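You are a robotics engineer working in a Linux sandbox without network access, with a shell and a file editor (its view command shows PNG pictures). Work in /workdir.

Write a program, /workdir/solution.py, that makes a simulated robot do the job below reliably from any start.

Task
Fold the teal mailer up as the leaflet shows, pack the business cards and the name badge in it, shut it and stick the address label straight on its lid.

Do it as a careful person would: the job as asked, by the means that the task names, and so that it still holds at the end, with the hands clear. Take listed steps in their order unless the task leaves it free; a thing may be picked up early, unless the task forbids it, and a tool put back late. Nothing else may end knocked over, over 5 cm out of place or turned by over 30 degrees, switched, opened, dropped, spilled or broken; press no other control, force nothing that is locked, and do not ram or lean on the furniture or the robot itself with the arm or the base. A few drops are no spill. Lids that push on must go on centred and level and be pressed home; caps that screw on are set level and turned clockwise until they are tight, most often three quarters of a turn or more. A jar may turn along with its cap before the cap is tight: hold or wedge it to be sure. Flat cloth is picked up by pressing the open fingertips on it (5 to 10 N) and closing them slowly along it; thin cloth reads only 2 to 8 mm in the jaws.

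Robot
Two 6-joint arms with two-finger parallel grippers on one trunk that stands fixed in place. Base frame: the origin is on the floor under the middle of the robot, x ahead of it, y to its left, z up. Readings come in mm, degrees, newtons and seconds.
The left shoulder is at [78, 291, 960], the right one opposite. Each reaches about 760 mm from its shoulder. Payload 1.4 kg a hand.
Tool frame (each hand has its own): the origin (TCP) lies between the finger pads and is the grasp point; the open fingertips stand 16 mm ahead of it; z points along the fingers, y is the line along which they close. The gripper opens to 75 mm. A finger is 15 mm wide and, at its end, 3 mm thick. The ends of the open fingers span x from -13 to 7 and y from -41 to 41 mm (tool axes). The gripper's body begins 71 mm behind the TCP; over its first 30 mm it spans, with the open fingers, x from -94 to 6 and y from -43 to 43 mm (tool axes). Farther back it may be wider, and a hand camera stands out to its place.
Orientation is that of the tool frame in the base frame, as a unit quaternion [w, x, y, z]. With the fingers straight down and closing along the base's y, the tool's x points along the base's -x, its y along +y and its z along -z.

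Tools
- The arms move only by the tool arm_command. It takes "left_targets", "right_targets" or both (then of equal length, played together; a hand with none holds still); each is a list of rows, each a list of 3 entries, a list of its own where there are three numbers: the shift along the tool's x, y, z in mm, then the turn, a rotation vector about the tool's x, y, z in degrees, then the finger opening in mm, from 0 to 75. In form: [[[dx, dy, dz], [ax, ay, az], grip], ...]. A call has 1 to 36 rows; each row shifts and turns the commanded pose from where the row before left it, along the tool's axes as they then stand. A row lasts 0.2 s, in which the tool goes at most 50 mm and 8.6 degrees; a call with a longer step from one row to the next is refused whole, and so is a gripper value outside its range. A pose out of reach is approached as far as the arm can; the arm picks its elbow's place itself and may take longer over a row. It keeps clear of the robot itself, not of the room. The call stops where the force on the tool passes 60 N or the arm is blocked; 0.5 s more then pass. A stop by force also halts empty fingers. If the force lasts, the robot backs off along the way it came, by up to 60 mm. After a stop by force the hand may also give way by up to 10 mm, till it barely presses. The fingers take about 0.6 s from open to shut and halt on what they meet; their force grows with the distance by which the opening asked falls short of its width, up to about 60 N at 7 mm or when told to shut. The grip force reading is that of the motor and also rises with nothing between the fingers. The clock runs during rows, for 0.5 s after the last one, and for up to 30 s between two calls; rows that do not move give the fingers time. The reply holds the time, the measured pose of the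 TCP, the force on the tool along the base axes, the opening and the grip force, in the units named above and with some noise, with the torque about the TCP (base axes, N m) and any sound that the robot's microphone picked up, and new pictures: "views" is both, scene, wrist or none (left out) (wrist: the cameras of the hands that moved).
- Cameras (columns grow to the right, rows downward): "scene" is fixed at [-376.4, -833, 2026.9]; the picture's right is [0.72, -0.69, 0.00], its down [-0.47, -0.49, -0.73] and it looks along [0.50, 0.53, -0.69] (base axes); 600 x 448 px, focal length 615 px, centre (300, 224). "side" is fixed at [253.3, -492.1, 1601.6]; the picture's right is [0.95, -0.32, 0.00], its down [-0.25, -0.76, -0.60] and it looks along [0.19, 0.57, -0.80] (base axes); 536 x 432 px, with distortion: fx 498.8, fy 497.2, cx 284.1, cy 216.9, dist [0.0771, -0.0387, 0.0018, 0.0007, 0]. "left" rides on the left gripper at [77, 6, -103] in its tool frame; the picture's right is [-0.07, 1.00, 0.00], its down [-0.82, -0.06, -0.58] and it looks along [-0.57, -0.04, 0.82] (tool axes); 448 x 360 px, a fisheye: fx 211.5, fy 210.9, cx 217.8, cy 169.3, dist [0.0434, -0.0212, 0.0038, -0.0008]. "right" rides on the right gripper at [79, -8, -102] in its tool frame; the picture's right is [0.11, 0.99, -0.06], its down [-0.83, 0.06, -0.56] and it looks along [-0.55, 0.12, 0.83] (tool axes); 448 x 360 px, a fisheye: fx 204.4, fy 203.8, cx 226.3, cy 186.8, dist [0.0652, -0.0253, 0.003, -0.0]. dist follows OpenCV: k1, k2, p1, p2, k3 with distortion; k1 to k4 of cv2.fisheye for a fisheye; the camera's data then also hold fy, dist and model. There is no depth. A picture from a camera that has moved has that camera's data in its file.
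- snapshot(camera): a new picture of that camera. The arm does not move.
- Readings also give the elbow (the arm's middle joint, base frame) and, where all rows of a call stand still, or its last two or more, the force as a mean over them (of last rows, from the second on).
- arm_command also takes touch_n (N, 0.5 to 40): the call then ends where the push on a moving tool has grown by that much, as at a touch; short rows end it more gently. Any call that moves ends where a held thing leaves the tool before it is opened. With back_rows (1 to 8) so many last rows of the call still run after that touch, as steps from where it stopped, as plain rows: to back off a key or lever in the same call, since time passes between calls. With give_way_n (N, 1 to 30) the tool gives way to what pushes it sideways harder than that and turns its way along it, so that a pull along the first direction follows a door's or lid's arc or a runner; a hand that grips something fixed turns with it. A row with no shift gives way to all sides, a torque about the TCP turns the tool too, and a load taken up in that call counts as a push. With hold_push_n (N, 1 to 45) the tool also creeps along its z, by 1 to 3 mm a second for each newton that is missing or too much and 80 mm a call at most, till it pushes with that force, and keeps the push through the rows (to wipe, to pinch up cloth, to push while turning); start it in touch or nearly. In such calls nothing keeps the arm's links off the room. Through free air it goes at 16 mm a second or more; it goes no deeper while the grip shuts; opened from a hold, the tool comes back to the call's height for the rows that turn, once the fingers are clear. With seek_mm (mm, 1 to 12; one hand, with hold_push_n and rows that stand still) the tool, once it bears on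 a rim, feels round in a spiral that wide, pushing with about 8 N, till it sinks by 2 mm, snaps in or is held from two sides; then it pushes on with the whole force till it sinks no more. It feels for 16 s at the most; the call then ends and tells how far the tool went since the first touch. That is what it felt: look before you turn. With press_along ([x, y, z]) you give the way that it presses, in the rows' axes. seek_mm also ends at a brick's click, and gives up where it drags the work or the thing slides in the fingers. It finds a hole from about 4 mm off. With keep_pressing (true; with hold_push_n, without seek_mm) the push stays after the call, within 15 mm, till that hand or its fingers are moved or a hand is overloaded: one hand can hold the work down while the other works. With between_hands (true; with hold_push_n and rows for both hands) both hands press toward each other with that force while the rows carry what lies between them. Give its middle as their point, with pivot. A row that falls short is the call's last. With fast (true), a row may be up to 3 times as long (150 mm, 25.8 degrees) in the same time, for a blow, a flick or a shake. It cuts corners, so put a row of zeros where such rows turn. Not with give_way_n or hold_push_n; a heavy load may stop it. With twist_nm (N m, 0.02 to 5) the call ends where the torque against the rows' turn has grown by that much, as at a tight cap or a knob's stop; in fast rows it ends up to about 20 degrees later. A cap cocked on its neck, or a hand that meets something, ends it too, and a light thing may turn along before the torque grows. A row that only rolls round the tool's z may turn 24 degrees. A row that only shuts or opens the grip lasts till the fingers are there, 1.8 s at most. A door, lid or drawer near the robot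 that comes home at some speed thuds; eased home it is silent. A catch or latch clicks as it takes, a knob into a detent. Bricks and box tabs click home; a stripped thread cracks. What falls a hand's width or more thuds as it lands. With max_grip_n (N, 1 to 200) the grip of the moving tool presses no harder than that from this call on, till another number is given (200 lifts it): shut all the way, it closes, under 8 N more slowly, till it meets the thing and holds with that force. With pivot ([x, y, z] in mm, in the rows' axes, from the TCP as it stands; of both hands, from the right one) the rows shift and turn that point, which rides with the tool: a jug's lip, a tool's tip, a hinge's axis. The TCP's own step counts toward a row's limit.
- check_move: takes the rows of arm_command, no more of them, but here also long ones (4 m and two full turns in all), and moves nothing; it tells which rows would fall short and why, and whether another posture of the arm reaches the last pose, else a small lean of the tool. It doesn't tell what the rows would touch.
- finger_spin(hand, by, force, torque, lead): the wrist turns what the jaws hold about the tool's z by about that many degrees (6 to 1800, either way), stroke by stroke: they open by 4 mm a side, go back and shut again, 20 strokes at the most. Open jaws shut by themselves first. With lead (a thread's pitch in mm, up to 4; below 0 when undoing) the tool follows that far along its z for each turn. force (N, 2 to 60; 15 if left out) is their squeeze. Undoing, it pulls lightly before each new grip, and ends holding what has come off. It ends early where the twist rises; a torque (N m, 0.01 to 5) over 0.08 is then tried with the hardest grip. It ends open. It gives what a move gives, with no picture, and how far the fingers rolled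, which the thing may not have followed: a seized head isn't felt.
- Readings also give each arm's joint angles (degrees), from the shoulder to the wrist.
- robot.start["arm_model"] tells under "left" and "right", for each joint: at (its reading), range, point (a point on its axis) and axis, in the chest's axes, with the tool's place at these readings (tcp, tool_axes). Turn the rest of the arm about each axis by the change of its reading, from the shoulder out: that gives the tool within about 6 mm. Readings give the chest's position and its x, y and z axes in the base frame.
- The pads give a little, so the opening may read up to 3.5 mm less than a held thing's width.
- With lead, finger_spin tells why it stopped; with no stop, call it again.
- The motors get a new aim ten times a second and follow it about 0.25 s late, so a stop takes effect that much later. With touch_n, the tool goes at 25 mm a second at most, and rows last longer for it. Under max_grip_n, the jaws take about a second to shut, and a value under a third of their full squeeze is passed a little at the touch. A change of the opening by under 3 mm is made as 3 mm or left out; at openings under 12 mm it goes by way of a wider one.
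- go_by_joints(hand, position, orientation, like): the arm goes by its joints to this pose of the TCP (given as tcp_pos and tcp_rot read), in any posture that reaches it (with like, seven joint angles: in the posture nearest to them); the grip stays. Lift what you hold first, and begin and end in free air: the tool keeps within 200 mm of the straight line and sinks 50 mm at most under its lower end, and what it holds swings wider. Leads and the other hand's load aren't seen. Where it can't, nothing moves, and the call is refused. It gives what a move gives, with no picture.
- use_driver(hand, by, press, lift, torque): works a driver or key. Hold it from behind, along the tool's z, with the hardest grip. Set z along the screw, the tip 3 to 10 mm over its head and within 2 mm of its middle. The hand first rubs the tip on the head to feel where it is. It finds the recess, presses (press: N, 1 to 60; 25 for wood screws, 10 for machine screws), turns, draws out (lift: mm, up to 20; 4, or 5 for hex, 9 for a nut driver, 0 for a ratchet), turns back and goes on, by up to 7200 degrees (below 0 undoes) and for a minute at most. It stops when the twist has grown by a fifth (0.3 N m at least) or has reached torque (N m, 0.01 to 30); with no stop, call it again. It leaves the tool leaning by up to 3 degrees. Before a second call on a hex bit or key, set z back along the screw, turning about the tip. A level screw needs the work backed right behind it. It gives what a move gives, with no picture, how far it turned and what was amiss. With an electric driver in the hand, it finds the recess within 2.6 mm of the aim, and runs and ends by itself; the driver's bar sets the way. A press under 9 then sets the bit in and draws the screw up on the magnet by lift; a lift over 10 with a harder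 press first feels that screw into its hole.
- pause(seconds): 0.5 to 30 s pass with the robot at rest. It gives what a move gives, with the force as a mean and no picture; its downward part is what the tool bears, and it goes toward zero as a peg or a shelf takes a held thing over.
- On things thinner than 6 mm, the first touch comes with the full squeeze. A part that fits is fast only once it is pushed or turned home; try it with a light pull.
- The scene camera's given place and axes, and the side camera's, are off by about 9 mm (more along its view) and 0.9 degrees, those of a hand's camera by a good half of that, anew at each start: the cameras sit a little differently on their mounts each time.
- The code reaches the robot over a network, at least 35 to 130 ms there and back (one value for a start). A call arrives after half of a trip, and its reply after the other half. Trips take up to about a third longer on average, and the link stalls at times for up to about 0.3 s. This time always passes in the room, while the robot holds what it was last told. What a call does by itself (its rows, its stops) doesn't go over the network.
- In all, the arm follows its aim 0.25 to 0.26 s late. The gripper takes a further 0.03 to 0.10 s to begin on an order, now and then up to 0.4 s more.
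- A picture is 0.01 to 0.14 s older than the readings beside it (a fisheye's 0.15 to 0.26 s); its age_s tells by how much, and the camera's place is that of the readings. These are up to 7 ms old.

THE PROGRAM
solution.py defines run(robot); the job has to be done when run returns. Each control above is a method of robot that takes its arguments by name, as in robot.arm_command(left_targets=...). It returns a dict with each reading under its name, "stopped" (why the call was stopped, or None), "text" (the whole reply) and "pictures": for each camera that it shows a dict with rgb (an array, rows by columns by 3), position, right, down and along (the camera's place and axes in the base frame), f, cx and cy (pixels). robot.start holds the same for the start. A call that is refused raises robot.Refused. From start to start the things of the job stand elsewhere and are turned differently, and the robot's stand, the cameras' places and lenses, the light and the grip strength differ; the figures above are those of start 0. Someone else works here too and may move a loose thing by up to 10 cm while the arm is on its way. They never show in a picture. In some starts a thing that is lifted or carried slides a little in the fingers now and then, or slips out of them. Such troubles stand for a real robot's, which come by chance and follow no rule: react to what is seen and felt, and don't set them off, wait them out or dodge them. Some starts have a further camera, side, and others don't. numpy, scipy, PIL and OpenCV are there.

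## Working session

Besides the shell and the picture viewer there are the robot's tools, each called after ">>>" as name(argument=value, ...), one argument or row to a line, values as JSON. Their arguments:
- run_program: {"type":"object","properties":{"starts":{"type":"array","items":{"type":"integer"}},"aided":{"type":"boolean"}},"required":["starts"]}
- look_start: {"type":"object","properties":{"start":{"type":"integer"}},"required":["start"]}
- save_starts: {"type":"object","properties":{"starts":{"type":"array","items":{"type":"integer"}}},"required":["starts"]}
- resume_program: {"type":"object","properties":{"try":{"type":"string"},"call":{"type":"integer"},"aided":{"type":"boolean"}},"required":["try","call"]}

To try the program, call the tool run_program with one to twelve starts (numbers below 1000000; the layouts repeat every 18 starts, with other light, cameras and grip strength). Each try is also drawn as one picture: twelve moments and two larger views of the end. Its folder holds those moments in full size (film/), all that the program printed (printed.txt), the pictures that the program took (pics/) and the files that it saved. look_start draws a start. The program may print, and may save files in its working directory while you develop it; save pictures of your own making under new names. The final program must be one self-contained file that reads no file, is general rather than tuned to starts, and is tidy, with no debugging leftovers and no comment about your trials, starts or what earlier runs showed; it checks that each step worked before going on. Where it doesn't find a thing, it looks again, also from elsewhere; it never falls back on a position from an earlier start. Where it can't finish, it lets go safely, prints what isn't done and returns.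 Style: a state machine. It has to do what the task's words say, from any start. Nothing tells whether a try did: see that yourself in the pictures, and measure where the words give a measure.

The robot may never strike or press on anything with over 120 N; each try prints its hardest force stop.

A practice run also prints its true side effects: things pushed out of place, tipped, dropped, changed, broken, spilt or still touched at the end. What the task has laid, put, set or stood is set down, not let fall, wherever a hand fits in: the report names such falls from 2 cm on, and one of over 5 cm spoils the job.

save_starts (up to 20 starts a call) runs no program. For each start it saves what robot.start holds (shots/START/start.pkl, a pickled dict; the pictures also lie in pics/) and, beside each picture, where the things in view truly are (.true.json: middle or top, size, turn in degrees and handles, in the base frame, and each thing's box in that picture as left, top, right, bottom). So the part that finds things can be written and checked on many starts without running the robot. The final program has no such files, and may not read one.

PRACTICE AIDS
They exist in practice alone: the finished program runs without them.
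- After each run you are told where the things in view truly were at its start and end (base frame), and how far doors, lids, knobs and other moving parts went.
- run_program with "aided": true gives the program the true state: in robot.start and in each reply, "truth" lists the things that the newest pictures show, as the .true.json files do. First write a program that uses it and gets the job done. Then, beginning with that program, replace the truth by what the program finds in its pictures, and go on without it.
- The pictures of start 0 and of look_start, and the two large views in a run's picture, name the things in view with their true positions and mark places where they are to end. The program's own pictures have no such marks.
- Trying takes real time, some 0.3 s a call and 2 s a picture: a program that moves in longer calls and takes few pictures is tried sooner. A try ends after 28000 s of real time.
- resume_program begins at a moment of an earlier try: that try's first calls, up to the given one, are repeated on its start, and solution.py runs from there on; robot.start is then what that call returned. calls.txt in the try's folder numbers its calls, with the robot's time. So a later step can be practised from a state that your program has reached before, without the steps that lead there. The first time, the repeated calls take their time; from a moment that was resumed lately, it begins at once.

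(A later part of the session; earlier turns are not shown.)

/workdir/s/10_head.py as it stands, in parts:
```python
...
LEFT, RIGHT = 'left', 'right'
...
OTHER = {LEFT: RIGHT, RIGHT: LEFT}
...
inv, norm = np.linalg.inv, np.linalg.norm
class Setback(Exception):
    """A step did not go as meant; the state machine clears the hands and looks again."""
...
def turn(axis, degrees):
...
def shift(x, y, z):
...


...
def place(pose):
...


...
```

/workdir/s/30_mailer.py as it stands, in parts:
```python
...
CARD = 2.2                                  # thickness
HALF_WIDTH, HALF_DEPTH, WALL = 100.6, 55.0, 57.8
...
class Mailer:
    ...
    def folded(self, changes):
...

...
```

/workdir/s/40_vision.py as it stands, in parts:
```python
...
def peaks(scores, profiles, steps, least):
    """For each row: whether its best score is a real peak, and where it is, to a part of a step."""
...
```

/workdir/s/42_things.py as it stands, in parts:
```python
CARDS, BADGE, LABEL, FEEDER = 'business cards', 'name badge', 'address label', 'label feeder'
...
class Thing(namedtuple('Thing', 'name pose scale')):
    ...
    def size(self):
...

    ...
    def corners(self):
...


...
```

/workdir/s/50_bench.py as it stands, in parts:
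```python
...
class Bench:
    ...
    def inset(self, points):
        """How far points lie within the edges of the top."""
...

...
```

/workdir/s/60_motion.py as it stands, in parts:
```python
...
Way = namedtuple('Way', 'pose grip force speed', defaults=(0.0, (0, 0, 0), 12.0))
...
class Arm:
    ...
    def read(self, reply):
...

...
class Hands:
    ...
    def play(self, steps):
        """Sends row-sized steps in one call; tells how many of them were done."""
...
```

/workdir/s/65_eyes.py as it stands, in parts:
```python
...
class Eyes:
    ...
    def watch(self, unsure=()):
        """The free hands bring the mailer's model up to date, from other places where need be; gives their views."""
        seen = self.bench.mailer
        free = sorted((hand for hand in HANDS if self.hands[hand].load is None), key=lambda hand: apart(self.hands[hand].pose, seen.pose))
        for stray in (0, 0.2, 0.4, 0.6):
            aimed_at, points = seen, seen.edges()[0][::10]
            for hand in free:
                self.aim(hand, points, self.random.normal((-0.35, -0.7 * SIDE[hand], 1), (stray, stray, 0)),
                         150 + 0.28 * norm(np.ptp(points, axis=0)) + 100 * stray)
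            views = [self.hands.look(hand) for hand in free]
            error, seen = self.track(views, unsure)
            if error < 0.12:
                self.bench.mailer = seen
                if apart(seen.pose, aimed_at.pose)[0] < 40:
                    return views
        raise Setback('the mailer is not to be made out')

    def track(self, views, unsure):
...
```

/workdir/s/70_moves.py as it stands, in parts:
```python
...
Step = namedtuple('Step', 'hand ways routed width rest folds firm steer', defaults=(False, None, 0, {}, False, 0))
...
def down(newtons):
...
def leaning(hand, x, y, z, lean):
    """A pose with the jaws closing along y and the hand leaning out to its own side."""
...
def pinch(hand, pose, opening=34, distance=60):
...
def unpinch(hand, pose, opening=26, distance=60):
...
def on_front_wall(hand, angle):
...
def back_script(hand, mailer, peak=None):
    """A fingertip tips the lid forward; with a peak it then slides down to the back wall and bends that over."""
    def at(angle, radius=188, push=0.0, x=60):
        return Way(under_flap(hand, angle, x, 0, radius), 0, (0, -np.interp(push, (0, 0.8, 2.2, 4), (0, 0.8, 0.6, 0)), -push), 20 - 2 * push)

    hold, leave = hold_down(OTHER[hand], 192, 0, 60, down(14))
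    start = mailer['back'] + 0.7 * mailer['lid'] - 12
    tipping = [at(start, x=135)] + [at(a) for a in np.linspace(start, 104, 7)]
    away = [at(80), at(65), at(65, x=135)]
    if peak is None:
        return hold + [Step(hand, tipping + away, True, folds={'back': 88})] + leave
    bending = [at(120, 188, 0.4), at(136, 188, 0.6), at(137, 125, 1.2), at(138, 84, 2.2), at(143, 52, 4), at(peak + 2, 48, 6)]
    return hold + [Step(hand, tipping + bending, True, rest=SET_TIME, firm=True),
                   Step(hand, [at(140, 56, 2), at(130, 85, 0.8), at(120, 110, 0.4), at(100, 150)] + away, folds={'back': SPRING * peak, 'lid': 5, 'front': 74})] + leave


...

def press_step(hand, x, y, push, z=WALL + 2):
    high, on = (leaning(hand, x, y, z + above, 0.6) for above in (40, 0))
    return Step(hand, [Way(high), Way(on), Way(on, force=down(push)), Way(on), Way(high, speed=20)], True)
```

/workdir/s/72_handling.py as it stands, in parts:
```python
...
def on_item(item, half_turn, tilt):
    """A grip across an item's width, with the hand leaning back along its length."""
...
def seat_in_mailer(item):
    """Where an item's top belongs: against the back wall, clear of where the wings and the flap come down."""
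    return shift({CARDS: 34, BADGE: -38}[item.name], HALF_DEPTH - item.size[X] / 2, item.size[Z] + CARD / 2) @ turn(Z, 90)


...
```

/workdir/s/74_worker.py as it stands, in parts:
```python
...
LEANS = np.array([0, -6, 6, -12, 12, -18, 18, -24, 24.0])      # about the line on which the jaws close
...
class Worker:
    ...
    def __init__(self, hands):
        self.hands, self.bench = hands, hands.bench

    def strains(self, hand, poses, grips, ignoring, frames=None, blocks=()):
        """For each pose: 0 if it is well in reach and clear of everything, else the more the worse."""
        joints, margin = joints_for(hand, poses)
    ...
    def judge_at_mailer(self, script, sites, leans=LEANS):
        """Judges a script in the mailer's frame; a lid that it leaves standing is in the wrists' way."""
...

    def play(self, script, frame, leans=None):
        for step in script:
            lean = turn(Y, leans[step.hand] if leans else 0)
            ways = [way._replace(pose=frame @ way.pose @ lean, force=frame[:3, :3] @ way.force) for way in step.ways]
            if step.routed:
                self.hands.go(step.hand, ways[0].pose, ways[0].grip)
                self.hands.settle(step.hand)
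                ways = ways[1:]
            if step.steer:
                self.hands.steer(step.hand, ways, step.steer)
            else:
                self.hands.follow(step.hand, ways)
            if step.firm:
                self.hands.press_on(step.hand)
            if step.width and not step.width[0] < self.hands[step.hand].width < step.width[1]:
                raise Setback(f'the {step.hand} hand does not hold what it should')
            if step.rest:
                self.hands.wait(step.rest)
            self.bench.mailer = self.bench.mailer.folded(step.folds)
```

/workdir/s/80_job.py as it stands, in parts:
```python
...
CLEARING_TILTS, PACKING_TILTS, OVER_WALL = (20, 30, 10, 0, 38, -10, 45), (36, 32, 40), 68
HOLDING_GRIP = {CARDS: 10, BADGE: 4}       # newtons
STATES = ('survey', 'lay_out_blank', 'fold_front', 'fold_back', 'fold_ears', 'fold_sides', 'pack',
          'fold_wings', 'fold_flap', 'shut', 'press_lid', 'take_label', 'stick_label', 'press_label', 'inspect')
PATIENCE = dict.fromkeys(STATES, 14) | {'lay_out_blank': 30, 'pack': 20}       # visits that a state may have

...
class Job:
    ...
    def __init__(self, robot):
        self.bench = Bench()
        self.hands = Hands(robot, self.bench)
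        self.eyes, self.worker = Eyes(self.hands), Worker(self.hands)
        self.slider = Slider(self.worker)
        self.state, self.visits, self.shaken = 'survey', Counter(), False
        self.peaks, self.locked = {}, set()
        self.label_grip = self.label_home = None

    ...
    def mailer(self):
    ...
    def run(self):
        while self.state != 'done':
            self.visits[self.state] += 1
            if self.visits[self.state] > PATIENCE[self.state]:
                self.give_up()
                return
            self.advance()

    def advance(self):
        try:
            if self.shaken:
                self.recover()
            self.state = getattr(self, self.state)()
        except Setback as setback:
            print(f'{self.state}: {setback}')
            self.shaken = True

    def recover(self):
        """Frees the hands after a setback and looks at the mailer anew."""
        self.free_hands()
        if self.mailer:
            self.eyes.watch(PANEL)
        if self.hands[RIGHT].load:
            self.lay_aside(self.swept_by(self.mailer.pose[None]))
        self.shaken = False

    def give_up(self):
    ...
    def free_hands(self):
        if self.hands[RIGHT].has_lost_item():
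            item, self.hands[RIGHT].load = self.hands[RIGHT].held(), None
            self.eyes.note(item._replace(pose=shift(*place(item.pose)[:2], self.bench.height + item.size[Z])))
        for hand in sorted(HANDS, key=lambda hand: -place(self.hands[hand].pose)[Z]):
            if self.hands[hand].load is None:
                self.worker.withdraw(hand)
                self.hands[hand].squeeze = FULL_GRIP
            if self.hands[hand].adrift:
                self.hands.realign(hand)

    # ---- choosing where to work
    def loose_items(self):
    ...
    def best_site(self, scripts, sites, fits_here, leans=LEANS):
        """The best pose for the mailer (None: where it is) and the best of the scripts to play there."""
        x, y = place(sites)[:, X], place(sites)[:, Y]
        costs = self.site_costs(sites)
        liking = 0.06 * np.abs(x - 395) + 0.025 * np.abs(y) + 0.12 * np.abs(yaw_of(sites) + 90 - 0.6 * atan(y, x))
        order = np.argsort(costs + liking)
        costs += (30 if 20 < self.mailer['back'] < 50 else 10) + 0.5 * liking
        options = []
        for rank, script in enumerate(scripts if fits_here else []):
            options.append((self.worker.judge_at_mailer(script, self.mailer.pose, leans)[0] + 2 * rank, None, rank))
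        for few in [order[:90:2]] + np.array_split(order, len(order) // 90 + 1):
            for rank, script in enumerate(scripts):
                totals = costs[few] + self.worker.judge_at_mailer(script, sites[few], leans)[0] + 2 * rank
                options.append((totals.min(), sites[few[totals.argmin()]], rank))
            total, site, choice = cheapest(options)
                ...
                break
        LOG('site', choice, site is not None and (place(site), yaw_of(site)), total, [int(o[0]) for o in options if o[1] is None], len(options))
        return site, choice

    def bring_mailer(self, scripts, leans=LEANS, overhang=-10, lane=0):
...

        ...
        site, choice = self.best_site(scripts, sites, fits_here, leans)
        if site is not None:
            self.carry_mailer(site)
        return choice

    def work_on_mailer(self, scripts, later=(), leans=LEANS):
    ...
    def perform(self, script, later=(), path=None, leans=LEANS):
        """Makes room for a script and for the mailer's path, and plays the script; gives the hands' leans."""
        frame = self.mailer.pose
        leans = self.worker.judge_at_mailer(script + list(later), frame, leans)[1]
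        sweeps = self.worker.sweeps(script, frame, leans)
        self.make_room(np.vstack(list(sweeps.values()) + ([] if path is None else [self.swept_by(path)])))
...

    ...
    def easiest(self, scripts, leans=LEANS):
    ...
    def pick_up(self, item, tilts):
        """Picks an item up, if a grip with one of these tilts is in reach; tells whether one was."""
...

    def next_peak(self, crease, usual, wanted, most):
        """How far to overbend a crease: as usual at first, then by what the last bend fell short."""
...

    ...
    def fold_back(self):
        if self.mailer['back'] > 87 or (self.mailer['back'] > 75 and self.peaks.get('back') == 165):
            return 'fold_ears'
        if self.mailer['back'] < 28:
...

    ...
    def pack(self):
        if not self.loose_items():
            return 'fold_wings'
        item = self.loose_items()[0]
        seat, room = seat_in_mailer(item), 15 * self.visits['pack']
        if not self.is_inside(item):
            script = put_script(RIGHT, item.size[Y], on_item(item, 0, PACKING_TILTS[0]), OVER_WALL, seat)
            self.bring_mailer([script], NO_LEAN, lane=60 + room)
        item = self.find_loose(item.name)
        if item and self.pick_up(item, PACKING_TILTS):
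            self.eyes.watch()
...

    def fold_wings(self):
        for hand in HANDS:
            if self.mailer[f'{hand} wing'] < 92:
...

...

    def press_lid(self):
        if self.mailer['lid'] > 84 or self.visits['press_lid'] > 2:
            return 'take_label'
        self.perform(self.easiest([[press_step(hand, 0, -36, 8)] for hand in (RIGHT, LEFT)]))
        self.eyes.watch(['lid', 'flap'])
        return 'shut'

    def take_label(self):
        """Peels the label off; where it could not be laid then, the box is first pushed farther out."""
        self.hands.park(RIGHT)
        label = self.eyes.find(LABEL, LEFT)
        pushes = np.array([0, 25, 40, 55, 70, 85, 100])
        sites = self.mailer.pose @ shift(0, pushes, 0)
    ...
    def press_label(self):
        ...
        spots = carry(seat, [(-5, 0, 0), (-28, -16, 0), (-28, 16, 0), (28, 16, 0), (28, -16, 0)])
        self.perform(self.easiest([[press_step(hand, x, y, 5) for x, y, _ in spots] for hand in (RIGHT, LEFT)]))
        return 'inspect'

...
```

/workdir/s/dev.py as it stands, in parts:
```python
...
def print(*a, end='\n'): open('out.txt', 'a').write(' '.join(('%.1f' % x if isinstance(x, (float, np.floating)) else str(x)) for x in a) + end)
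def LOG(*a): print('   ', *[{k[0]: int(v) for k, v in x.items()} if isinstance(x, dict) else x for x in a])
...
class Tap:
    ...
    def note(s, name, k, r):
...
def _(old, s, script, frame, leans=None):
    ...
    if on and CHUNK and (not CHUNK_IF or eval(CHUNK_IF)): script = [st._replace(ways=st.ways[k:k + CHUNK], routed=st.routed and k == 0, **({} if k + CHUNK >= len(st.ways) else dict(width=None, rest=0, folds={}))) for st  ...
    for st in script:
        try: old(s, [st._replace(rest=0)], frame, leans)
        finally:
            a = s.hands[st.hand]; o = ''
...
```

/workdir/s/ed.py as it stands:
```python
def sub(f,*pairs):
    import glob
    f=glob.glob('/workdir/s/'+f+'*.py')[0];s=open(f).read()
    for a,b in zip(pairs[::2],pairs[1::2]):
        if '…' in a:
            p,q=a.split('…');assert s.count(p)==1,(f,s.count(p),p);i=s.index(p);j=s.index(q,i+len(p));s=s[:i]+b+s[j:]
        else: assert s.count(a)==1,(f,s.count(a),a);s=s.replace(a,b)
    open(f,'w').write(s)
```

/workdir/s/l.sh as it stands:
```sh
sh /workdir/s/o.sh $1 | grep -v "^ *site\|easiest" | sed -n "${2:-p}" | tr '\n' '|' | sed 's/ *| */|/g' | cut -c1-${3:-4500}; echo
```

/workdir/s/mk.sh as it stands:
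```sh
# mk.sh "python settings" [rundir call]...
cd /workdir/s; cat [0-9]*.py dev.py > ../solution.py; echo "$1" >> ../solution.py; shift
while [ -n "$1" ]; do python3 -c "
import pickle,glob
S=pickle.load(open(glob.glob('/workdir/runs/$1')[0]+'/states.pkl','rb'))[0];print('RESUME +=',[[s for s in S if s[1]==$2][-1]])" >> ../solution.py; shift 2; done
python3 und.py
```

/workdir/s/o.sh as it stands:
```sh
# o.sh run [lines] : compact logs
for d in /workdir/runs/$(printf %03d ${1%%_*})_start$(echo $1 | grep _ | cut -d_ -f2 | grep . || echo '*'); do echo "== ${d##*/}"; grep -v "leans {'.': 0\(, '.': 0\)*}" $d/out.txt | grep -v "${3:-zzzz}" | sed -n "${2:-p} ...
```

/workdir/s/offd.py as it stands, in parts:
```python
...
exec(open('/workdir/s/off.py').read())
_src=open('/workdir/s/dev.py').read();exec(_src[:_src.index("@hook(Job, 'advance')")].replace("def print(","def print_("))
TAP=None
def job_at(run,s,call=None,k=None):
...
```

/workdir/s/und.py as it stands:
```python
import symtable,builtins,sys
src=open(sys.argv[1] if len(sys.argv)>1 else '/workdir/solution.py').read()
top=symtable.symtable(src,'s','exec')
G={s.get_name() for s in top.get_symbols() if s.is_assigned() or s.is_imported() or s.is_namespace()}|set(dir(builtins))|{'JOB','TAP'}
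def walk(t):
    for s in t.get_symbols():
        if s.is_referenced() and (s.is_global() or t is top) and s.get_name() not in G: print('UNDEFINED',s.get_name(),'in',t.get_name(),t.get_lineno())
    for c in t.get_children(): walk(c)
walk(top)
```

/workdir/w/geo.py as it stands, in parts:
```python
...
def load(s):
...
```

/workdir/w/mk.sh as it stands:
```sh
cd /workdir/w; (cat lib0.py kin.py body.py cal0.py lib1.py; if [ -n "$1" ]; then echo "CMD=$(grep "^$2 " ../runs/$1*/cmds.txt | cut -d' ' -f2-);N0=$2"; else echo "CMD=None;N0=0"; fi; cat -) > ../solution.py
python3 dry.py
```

```bash
cd /workdir/s; cat > /tmp/e.py <<'E'
from ed import sub
sub('70', "at(143, 52, 4), at(peak + 2, 48, 6)]", "at(143, 60, 3.6), at(peak, 56, 5)]",
 "(0, 0.8, 2.2, 4)", "(0, 0.8, 2.2, 3.6)", "[at(140, 56, 2), at(130, 85, 0.8)", "[at(140, 62, 2), at(130, 85, 0.8)",
 "def press_step(hand, x, y, push, z=WALL + 2):…@@@" if 0 else '''def press_step(hand, x, y, push, z=WALL + 2):
    high, on = (leaning(hand, x, y, z + above, 0.6) for above in (40, 0))
    return Step(hand, [Way(high), Way(on), Way(on, force=down(push)), Way(on), Way(high, speed=20)], True)
''', '''def press_script(hand, spots, push):
    """A fingertip presses on the shut lid at each of these spots (x, y)."""
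    steps = []
    for x, y in spots:
        high, on = (leaning(hand, x, y, WALL + 2 + above, 0.6) for above in (40, 0))
        steps += [Step(hand, [Way(high), Way(on), Way(on, force=down(push))], True), Step(hand, [Way(on), Way(high, speed=20)])]
    return steps
''')
sub('72', '''    """Where an item's top belongs: against the back wall, clear of where the wings and the flap come down."""
    return shift({CARDS: 34, BADGE: -38}[item.name], HALF_DEPTH - item.size[X] / 2, item.size[Z] + CARD / 2) @ turn(Z, 90)
''', '''    """Where an item's top belongs: at the back, clear of where the wings and the flap come down."""
    return shift({CARDS: 34, BADGE: -38}[item.name], min(HALF_DEPTH - item.size[X] / 2, 11), item.size[Z] + CARD / 2) @ turn(Z, 90)


def snug_script(hand, item, distance):
    """A fingertip on a packed item's top slides it to the back, while the other hand holds the box."""
    def at(along, above, push=0.0):
        return Way(leaning(hand, *place(item.pose) + [0, along - 18, above], 0.7), 0, (0, 0.4 * push, -push), 6 + above / 6)

    other = OTHER[hand]
    wall = on_front_wall(other, 90)
    slide = Step(hand, [at(0, 60), at(0, 0), at(0, -1, 3), at(distance, -1, 3), at(distance, 2), at(distance - 10, 60)], True)
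    return pinch(other, wall) + [slide] + unpinch(other, wall)
''')
sub('74', '''    def play(self, script, frame, leans=None):
        for step in script:
''', '''    def play(self, script, frame, leans=None):
        self.stations = []
        for step in script:
''', '''            self.bench.mailer = self.bench.mailer.folded(step.folds)
''', '''            self.stations.append(place(inv(frame) @ self.hands[step.hand].pose))
            self.bench.mailer = self.bench.mailer.folded(step.folds)
''', '''        self.hands, self.bench = hands, hands.bench

''', '''        self.hands, self.bench = hands, hands.bench
        self.stations = []              # where the fingertips stood after each step of the last script

''')
sub('65', '''            error, seen = self.track(views, unsure)
            if error < 0.12:
''', '''            error, seen = self.track(views, unsure)
            if self.bench.inset(place(seen.pose)) < 0:
                seen = self.bench.mailer
            elif error < 0.12:
''')
sub('80', "STATES = ('survey', 'lay_out_blank', 'fold_front', 'fold_back', 'fold_ears', 'fold_sides', 'pack',\n",
 "FLAP_ROOM = 5           # the least gap between the front wall and an item\nUNBEARABLE = 90         # the strain at which a script is not played\n"
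 "STATES = ('survey', 'lay_out_blank', 'fold_front', 'fold_back', 'fold_ears', 'fold_sides', 'pack', 'settle_items',\n",
 '''        self.state, self.visits, self.shaken = 'survey', Counter(), False
''', '''        self.state, self.visits = 'survey', Counter()
        self.setbacks = 0               # since the last recovery
        self.shortfalls = 0             # of the arms, since the mailer was last moved
''',
 "            if self.visits[self.state] > PATIENCE[self.state]:", "            if self.visits[self.state] > PATIENCE[self.state] or self.setbacks > 3:",
 "            if self.shaken:\n", "            if self.setbacks:\n",
 "            self.shaken = True\n", "            self.setbacks += 1\n",
 "        self.shaken = False\n", "        self.setbacks = 0\n",
 '''            if self.hands[hand].adrift:
''', '''            if self.hands[hand].adrift:
                self.shortfalls += 1
''',
 "self.mailer.pose, leans)[0] + 2 * rank, None, rank))", "self.mailer.pose, leans)[0] + 2 * rank + 15 * self.shortfalls, None, rank))",
 '''        LOG('site', choice,''', '''        if site is not None:
            self.shortfalls = 0
        LOG('site', choice,''',
 '''        leans = self.worker.judge_at_mailer(script + list(later), frame, leans)[1]
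''', '''        strain, leans = self.worker.judge_at_mailer(script + list(later), frame, leans)
        LOG('strain', strain)
        if strain > UNBEARABLE:
            raise Setback('there is no room for the next move')
''',
 '''        if self.mailer['back'] > 87 or (self.mailer['back'] > 75 and self.peaks.get('back') == 165):
''', '''        if self.mailer['back'] > 84.5 or (self.mailer['back'] > 75 and self.peaks.get('back') == 165):
''',
 '''            return 'fold_wings'
        item = self.loose_items()[0]
        seat, room = seat_in_mailer(item), 15 * self.visits['pack']
''', '''            return 'settle_items'
        item = self.loose_items()[0]
        seat, room = seat_in_mailer(item), 15 * self.visits['pack']
        tilts = tuple(tilt + np.clip(0.6 * self.mailer['lid'] - 2, 0, 6) for tilt in PACKING_TILTS)      # clear of a lid that leans
''', "on_item(item, 0, PACKING_TILTS[0])", "on_item(item, 0, tilts[0])", "self.pick_up(item, PACKING_TILTS)", "self.pick_up(item, tilts)",
 '''    def fold_wings(self):
''', '''    def settle_items(self):
        """Slides an item that lies where the flap comes down to the back, and has it looked at anew."""
        for name, item in self.bench.packed.items():
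            front, back = np.sort(item.corners()[:, Y])[[0, -1]]
            if front + HALF_DEPTH < FLAP_ROOM and self.visits['settle_items'] < 5:
                self.work_on_mailer([snug_script(RIGHT if place(item.pose)[X] > 0 else LEFT, item, HALF_DEPTH - back)])
                self.eyes.watch()
                self.eyes.note(self.bench.packed.pop(name)._replace(pose=self.mailer.pose @ seat_in_mailer(item)))
                return 'pack'
        return 'fold_wings'

    def fold_wings(self):
''',
 '''    def press_lid(self):
…    def take_label''', '''    def press_lid(self):
        """Presses the lid home. It is home when a light touch finds it no higher at the front than at the hinge."""
        self.press_on_lid([(0, 42), (0, -42)], 2)
        at_hinge, _, at_front, _ = self.worker.stations
        LOG('gape', at_hinge[Z], at_front[Z])
        if at_front[Z] < at_hinge[Z] + 5:
            return 'take_label'
        self.press_on_lid([(0, -42)], 6 + 3 * self.visits['press_lid'])
        self.eyes.watch(['lid', 'flap'])
        return 'shut'

''',
 '''        self.perform(self.easiest([[press_step(hand, x, y, 5) for x, y, _ in spots] for hand in (RIGHT, LEFT)]))
''', '''        self.press_on_lid(spots[:, :2], 5)
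''',
 '''    def next_peak(self''', '''    def press_on_lid(self, spots, push):
        self.perform(self.easiest([press_script(hand, spots, push) for hand in (RIGHT, LEFT)]))

    def next_peak(self''',
 "{'lay_out_blank': 30, 'pack': 20}       #", "{'lay_out_blank': 30, 'pack': 20, 'press_lid': 4}       #")
E
PYTHONPATH=. python3 /tmp/e.py; grep -n "SIDE *=" 10_head.py; grep -n "shaken" *.py; grep -l "site.* 14[125]\.[0-9] \[" ../runs/1{29,36,38,45}_start*/out.txt
```

```text
19:SIDE = {LEFT: -1, RIGHT: 1}
../runs/129_start215/out.txt
../runs/138_start251/out.txt
../runs/145_start269/out.txt
```

```bash
cd /workdir/s; cat > /tmp/e.py <<'E'
from ed import sub
sub('80', "self.mailer['back'] > 84.5", "self.mailer['back'] > 85.5", "self.next_peak('back', 152, 92, 165)", "self.next_peak('back', 152, 89, 165)")
E
PYTHONPATH=. python3 /tmp/e.py; sh mk.sh "VERBOSE=('settle_items',);CAMS=('other',);STOP='take_label';PATCH='''JOB.state='settle_items' '''" 145_start258 422
```

```text
(no output)
```

>>> resume_program(
  try="145_start258",
  call=422,
)

```text
start 258: the program ran to its end; ended at 1561 s after 223 calls; force stops 0; side effects: none; picture: runs/149_start258/film.png
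truly, at the start (base frame, mm): teal mailer middle [439.0, -60.0, 758.0], turned -130.0 degrees; business cards middle [591.0, -393.0, 766.0], turned -166.0 degrees; teal mailer inside top [442.0, -62.0, 759.0], turned -130.0 degrees; name badge middle [403.0, -350.0, 765.0], turned 94.0 degrees; address label middle [585.0, 241.0, 832.0], turned -94.0 degrees; teal mailer right inner wall middle [315.0, -206.0, 758.0], turned to 0.0 degrees (shut 90.0, open 0.0); teal mailer right wall top middle [335.0, -183.0, 758.0], turned to 0.0 degrees (shut 90.0, open 0.0); teal mailer right outer wall middle [355.0, -159.0, 758.0], turned to 0.0 degrees (shut 90.0, open 0.0); teal mailer right back ear middle [423.0, -206.0, 758.0], turned to 0.0 degrees (shut 90.0, open 0.0); teal mailer front wall middle [375.0, -5.0, 758.0], turned to 0.0 degrees (shut 90.0, open 0.0); teal mailer right front ear middle [297.0, -100.0, 758.0], turned to -0.0 degrees (shut 90.0, open 0.0); teal mailer right lid wing middle [494.0, -255.0, 758.0], turned to 0.0 degrees (shut 90.0, open 0.0); teal mailer left front ear middle [455.0, 87.0, 758.0], turned to -0.0 degrees (shut 90.0, open 0.0); teal mailer back wall middle [503.0, -114.0, 758.0], turned to -0.0 degrees (shut 90.0, open 0.0); teal mailer lid middle [566.0, -167.0, 758.0], turned to -0.0 degrees (shut 90.0, open 0.0); teal mailer left outer wall middle [523.0, 40.0, 758.0], turned to 0.0 degrees (shut 90.0, open 0.0)
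truly, at the end (base frame, mm): teal mailer middle [377.0, -94.0, 758.0], turned -95.0 degrees; business cards middle [378.0, -130.0, 768.0], turned 175.0 degrees; name badge middle [393.0, -62.0, 767.0], turned 174.0 degrees; address label middle [585.0, 241.0, 832.0], turned -94.0 degrees; teal mailer lid middle [378.0, -94.0, 814.0], turned to 91.5 degrees (shut 90.0, open 0.0); teal mailer front wall middle [322.0, -89.0, 786.0], turned to 89.4 degrees (shut 90.0, open 0.0); teal mailer tuck flap middle [325.0, -89.0, 786.0], turned to 88.0 degrees (shut 90.0, open 0.0); teal mailer right wall top middle [368.0, -192.0, 816.0], turned to 95.7 degrees (shut 90.0, open 0.0); teal mailer right lid wing middle [369.0, -181.0, 793.0], turned to 102.5 degrees (shut 90.0, open 0.0); teal mailer right front ear middle [337.0, -189.0, 785.0], turned to 89.5 degrees (shut 90.0, open 0.0); teal mailer right inner wall middle [369.0, -189.0, 787.0], turned to 83.6 degrees (shut 90.0, open 0.0); teal mailer right outer wall middle [368.0, -194.0, 787.0], turned to 89.6 degrees (shut 90.0, open 0.0); teal mailer back wall middle [432.0, -99.0, 787.0], turned to 90.7 degrees (shut 90.0, open 0.0); teal mailer left wall top middle [387.0, 5.0, 816.0], turned to 95.5 degrees (shut 90.0, open 0.0); teal mailer left lid wing middle [385.0, -6.0, 793.0], turned to 102.8 degrees (shut 90.0, open 0.0); teal mailer left front ear middle [356.0, 7.0, 785.0], turned to 89.5 degrees (shut 90.0, open 0.0)
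truly, parts that move: teal mailer right inner wall turns from 90 (shut) to 0 (open) degrees: 0 at the start, 0 to 109.7 on the way, 83.6 at the end; teal mailer right wall top turns from 90 (shut) to 0 (open) degrees: 0 at the start, 0 to 103.2 on the way, 95.7 at the end; teal mailer right outer wall turns from 90 (shut) to 0 (open) degrees: 0 at the start, 0 to 90.5 on the way, 89.6 at the end; teal mailer right back ear turns from 90 (shut) to 0 (open) degrees: 0 at the start, -7.5 to 150.3 on the way, 89.5 at the end; teal mailer front wall turns from 90 (shut) to 0 (open) degrees: 0 at the start, 0 to 145.8 on the way, 89.4 at the end; teal mailer right front ear turns from 90 (shut) to 0 (open) degrees: -0 at the start, -18.7 to 148.7 on the way, 89.5 at the end; teal mailer right lid wing turns from 90 (shut) to 0 (open) degrees: 0 at the start, -0.8 to 171.9 on the way, 102.5 at the end; teal mailer left front ear turns from 90 (shut) to 0 (open) degrees: -0 at the start, -18.7 to 147 on the way, 89.5 at the end
```

```bash
cd /workdir/s; sh l.sh 149_258 'p' 2500; python3 pk.py "(149,)"
```

```text
== 149_start258|#422 t1014 settle_items|strain 40.3|leans {'l': -6, 'r': -18}|.428 l e-2,0,-1 w1.4|.433 r e0,1,2 w0.0|.435 l e-2,-1,-1 w26.4|M 434,3,759/-103 fr=90 ba=90 LID=11 lfe=90 lbe=90 lo=90 lt=88 li=92 rfe=90 rbe=90 ro=90 rt=88 ri=92|#439 t1055 pack|#442 t1066 pack|#442 t1066 settle_items|strain 3.7|.446 r e1,3,1 w1.4|.448 r e2,0,-1 w1.4|.450 r e0,-1,0 w26.4|M 410,1,759/-114|strain 28.8|leans {'l': -6, 'r': 0}|.457 r e-3,3,0 w1.4|.462 l e1,-1,-1 w0.0|.464 r e-1,3,0 w26.4|M 418,-2,759/-117|#468 t1119 pack|#471 t1132 pack|#471 t1132 settle_items|strain 12.6|.476 l e-2,-1,-1 w1.4|.478 l e-3,-1,-2 w1.4|.480 l e-2,-1,-2 w26.4|M 411,-71,759/-74 LID=15|strain 30.3|leans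 {'l': 0, 'r': -6}|.489 l e-2,2,0 w1.4|.493 r e-2,2,2 w0.0|.495 l e-1,0,-1 w26.4|M 417,-69,759/-73|#499 t1191 pack|#502 t1203 pack|#502 t1203 settle_items|#502 t1203 fold_wings|strain 0.0|M 400,-23,759/-91|strain 30.9|M 399,-24,759/-91 LID=10 lw=101|#526 t1284 fold_wings|strain 32.9|leans {'l': 0, 'r': -18}|M 408,-23,759/-96 rw=101|#541 t1342 fold_wings|#541 t1342 fold_flap|strain 0.0|M 409,-21,759/-96 LID=-1 fl=64|#557 t1399 fold_flap|#557 t1399 shut|strain 5.3|M 392,-98,759/-98|strain 0.0|shut: something holds the right hand back|#586 t1445 shut|M 386,-100,759/-98|strain 0.0|M 372,-95,759/-95 LID=86 fl=93|#636 t1542 shut|#636 t1542 press_lid|strain 0.0|Traceback (most recent call last):|File "solution.py", line 2728, in _|old(s)|File "solution.py", line 2174, in advance|self.state = getattr(self, self.state)()|File "solution.py", line 2581, in press_lid|at_hinge, _, at_front, _ = self.worker.stations|ValueError: not enough values to unpack (expected 4, got 1)||#645 t1561 real 672 cpu 44 MB 170|

258 35/39 15/28 | 
```

```bash
cd /workdir/s; python3 - <<'E'
exec(open('offd.py').read())
S,T=pickle.load(open('/workdir/runs/149_start258/states.pkl','rb'))
for n in (422,442,471,502):
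    j=job_at(149,258,n);print(n,{k[0]:(int(v.corners()[:,1].min()+55),place(v.pose).round(),v.size.round()) for k,v in j.bench.packed.items()})
E
python3 sh.py 149 258 hand 1 3 - 433 442 462 471 493 502
python3 - <<'E'
s=open('/workdir/s/dev.py').read()
s=s.replace("""    for st in script:
        try: old(s, [st._replace(rest=0)], frame, leans)
""","""    acc = []
    for st in script:
        try: old(s, [st._replace(rest=0)], frame, leans); acc += s.stations; s.stations = acc
""")
open('/workdir/s/dev.py','w').write(s)
E
```

```text
422 {'b': (2, array([33., -5., 19.]), array([95., 59., 18.])), 'n': (4, array([-36., -11.,  17.]), array([75., 38., 16.]))}
442 {'n': (4, array([-36., -11.,  17.]), array([75., 38., 16.])), 'b': (1, array([34., -6., 19.]), array([95., 59., 18.]))}
471 {'b': (1, array([34., -6., 19.]), array([95., 59., 18.])), 'n': (34, array([-32.,  19.,  17.]), array([75., 38., 16.]))}
502 {'n': (34, array([-32.,  19.,  17.]), array([75., 38., 16.])), 'b': (14, array([34.,  8., 19.]), array([96., 60., 18.]))}
```

View /workdir/w/a.png

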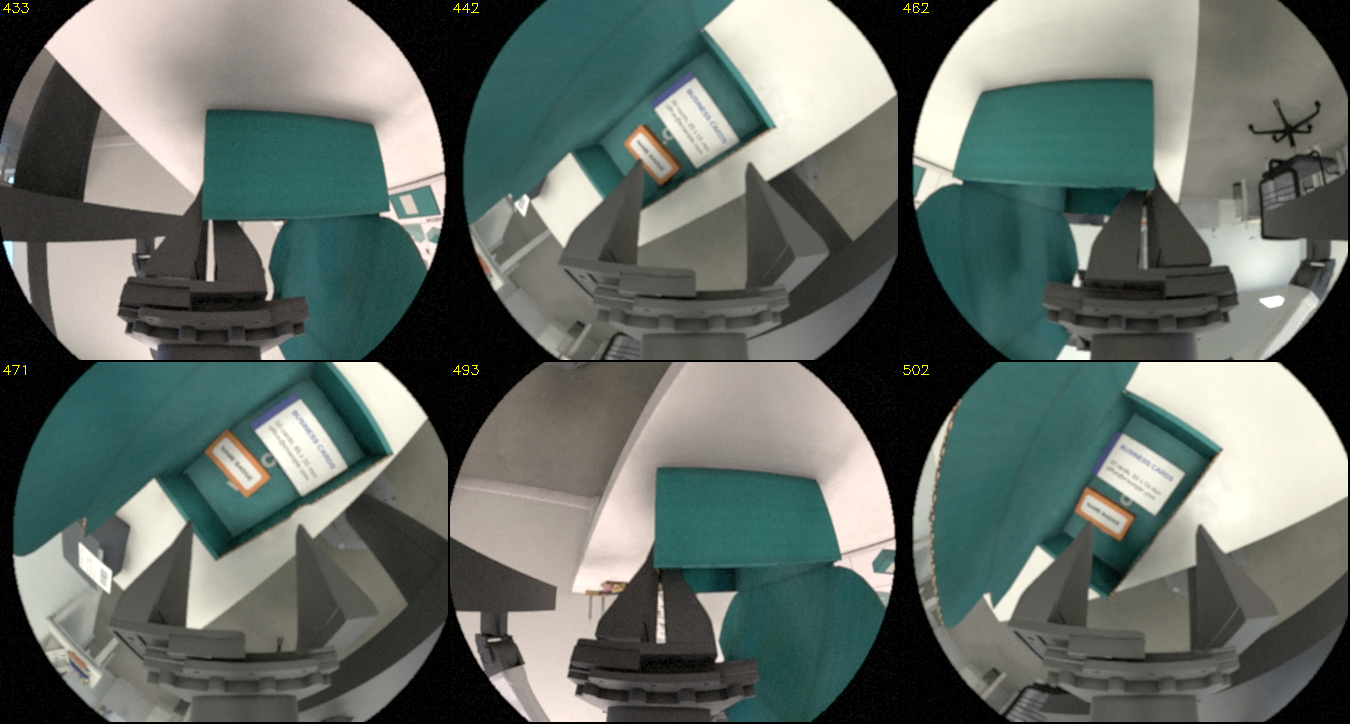

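```bash
cd /workdir/s; cat > /tmp/e.py <<'E'
from ed import sub
sub('80', '''                self.work_on_mailer([snug_script(RIGHT if place(item.pose)[X] > 0 else LEFT, item, HALF_DEPTH - back)])
''', '''                hand = RIGHT if place(item.pose)[X] > 0 else LEFT
                self.work_on_mailer([snug_script(hand, item, HALF_DEPTH - back)], leans=LEANS[:3])
''')
E
PYTHONPATH=. python3 /tmp/e.py; sh mk.sh "VERBOSE=0;STOP='take_label'" 145_start258 527 149_start258 636
```

```text
(no output)
```

>>> resume_program(
  try="145_start258",
  call=527,
)

```text
start 258: the program ran to its end; ended at 1440 s after 79 calls; force stops 0; side effects: none; picture: runs/150_start258/film.png
truly, at the start (base frame, mm): teal mailer middle [439.0, -60.0, 758.0], turned -130.0 degrees; business cards middle [591.0, -393.0, 766.0], turned -166.0 degrees; teal mailer inside top [442.0, -62.0, 759.0], turned -130.0 degrees; name badge middle [403.0, -350.0, 765.0], turned 94.0 degrees; address label middle [585.0, 241.0, 832.0], turned -94.0 degrees; teal mailer right inner wall middle [315.0, -206.0, 758.0], turned to 0.0 degrees (shut 90.0, open 0.0); teal mailer right wall top middle [335.0, -183.0, 758.0], turned to 0.0 degrees (shut 90.0, open 0.0); teal mailer right outer wall middle [355.0, -159.0, 758.0], turned to 0.0 degrees (shut 90.0, open 0.0); teal mailer right back ear middle [423.0, -206.0, 758.0], turned to 0.0 degrees (shut 90.0, open 0.0); teal mailer front wall middle [375.0, -5.0, 758.0], turned to 0.0 degrees (shut 90.0, open 0.0); teal mailer right front ear middle [297.0, -100.0, 758.0], turned to -0.0 degrees (shut 90.0, open 0.0); teal mailer right lid wing middle [494.0, -255.0, 758.0], turned to 0.0 degrees (shut 90.0, open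 0.0); teal mailer left front ear middle [455.0, 87.0, 758.0], turned to -0.0 degrees (shut 90.0, open 0.0); teal mailer back wall middle [503.0, -114.0, 758.0], turned to -0.0 degrees (shut 90.0, open 0.0); teal mailer lid middle [566.0, -167.0, 758.0], turned to -0.0 degrees (shut 90.0, open 0.0); teal mailer left outer wall middle [523.0, 40.0, 758.0], turned to 0.0 degrees (shut 90.0, open 0.0)
truly, at the end (base frame, mm): teal mailer middle [414.0, -100.0, 758.0], turned -93.0 degrees; business cards middle [406.0, -134.0, 768.0], turned 176.0 degrees; address label middle [585.0, 241.0, 832.0], turned -94.0 degrees; teal mailer right wall top middle [408.0, -198.0, 816.0], turned to 95.7 degrees (shut 90.0, open 0.0); name slat middle [298.0, -567.0, 773.0], turned -103.0 degrees; teal mailer right lid wing middle [406.0, -187.0, 802.0], turned to 102.4 degrees (shut 90.0, open 0.0); teal mailer right outer wall middle [408.0, -200.0, 787.0], turned to 89.6 degrees (shut 90.0, open 0.0); name slat middle [333.0, -575.0, 773.0], turned -103.0 degrees; name slat middle [368.0, -583.0, 773.0], turned -103.0 degrees; name slat middle [403.0, -592.0, 773.0], turned -103.0 degrees; slat holder middle [386.0, -587.0, 763.0], turned -103.0 degrees; name slat middle [438.0, -600.0, 773.0], turned -103.0 degrees; teal mailer lid middle [415.0, -100.0, 823.0], turned to 82.4 degrees (shut 90.0, open 0.0); teal mailer tuck flap middle [361.0, -96.0, 804.0], turned to 95.8 degrees (shut 90.0, open 0.0); teal mailer front wall middle [358.0, -96.0, 786.0], turned to 89.3 degrees (shut 90.0, open 0.0); name slat middle [473.0, -608.0, 773.0], turned -103.0 degrees
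truly, parts that move: teal mailer right inner wall turns from 90 (shut) to 0 (open) degrees: 0 at the start, 0 to 83.6 on the way, 83.6 at the end; teal mailer right wall top turns from 90 (shut) to 0 (open) degrees: 0 at the start, 0 to 95.7 on the way, 95.7 at the end; teal mailer right outer wall turns from 90 (shut) to 0 (open) degrees: 0 at the start, 0 to 89.6 on the way, 89.6 at the end; teal mailer right back ear turns from 90 (shut) to 0 (open) degrees: 0 at the start, 0 to 0 on the way, 0 at the end; teal mailer front wall turns from 90 (shut) to 0 (open) degrees: 0 at the start, 0 to 90 on the way, 89.3 at the end; teal mailer right front ear turns from 90 (shut) to 0 (open) degrees: -0 at the start, -0 to 89.5 on the way, 89.5 at the end; teal mailer right lid wing turns from 90 (shut) to 0 (open) degrees: 0 at the start, 0 to 172 on the way, 102.4 at the end; teal mailer left front ear turns from 90 (shut) to 0 (open) degrees: -0 at the start, -0 to 89.5 on the way, 89.5 at the end
```

```bash
cd /workdir/s; sh l.sh 150_258 'p' 2500; cat q.sh e.sh
```

```text
== 150_start258|#527 t1298 press_lid|strain 0.0|gape 64.7 75.7|strain 0.0|M 396,-84,759/-93 fr=90 ba=90 LID=82 fl=94 lfe=90 lbe=90 lw=99 lo=90 lt=88 li=92 rfe=90 rbe=90 rw=100 ro=90 rt=88 ri=92|#545 t1329 shut|#545 t1329 press_lid|strain 1.0|gape 64.9 75.4|strain 1.0|M 404,-97,759/-95|#565 t1362 shut|#565 t1362 press_lid|strain 1.0|gape 64.4 75.0|strain 1.0|M 404,-107,759/-96|#585 t1393 shut|#585 t1393 press_lid|strain 0.0|gape 64.5 75.4|strain 0.0|M 411,-99,759/-94|#600 t1426 shut|Not done: press lid, take label, stick label, press label, inspect|M 411,-99,759/-93 lw=107 rw=80|#606 t1440 real 101 cpu 9 MB 145|

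# short log: no step lines, no leans; states only when they change
sh /workdir/s/o.sh $1 | grep -v "^ *site\|easiest\|^ *\.[0-9]\|leans" | sed -n "${2:-p}" | awk '/^#/{ if ($3==p && NF==3) {print $1; next}; p=$3; if (NF==3) {print $1, $3; next} } {print}' | tr '\n' '|' | sed 's/ *| */|/g;s/,7[456][0-9]\//\//g' | cut -c1-${3:-4500}; echo
# events only: setbacks, notes, sounds, label figures, repeated states
for d in $(ls -d /workdir/runs/$1_start$2* | sort -V); do echo -n "== $(basename $d): "
awk '/^#/{ if (NF==3) {c[$3]++; if (!($3 in o)) {o[$3]=++n; nm[n]=$3}; at=$1} ; next} /^ *(T|site|leans|easiest|\.[0-9]|label|g |~.*address)/{next} /^ *M /{ if ($0 !~ /\?0\.(0[5-9]|[1-9])/) next} /heard: (click,? ?)+$/{next} {sub(/^ +/,""); printf "%s%s|", ($0 ~ /^[a-z_]+:/ ? at " " : ""), $0} END{for(i=1;i<=n;i++) printf " %s%d", substr(nm[i], index(nm[i],"_")+1, 3), c[nm[i]]; print ""}' $d/out.txt | sed 's/forearm leant on something, up to/leant/g' | cut -c1-${3:-900}; done
```

```bash
cd /workdir/s; sed -i 's/(T|site|leans|/(T|site|strain|leans|/' e.sh; sed -i 's/\\|leans"/\\|leans\\|strain"/' q.sh; mkdir -p ../bak/151; cp *.py *.sh ../bak/151; sh mk.sh "VERBOSE=0"
```

```text
(no output)
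```

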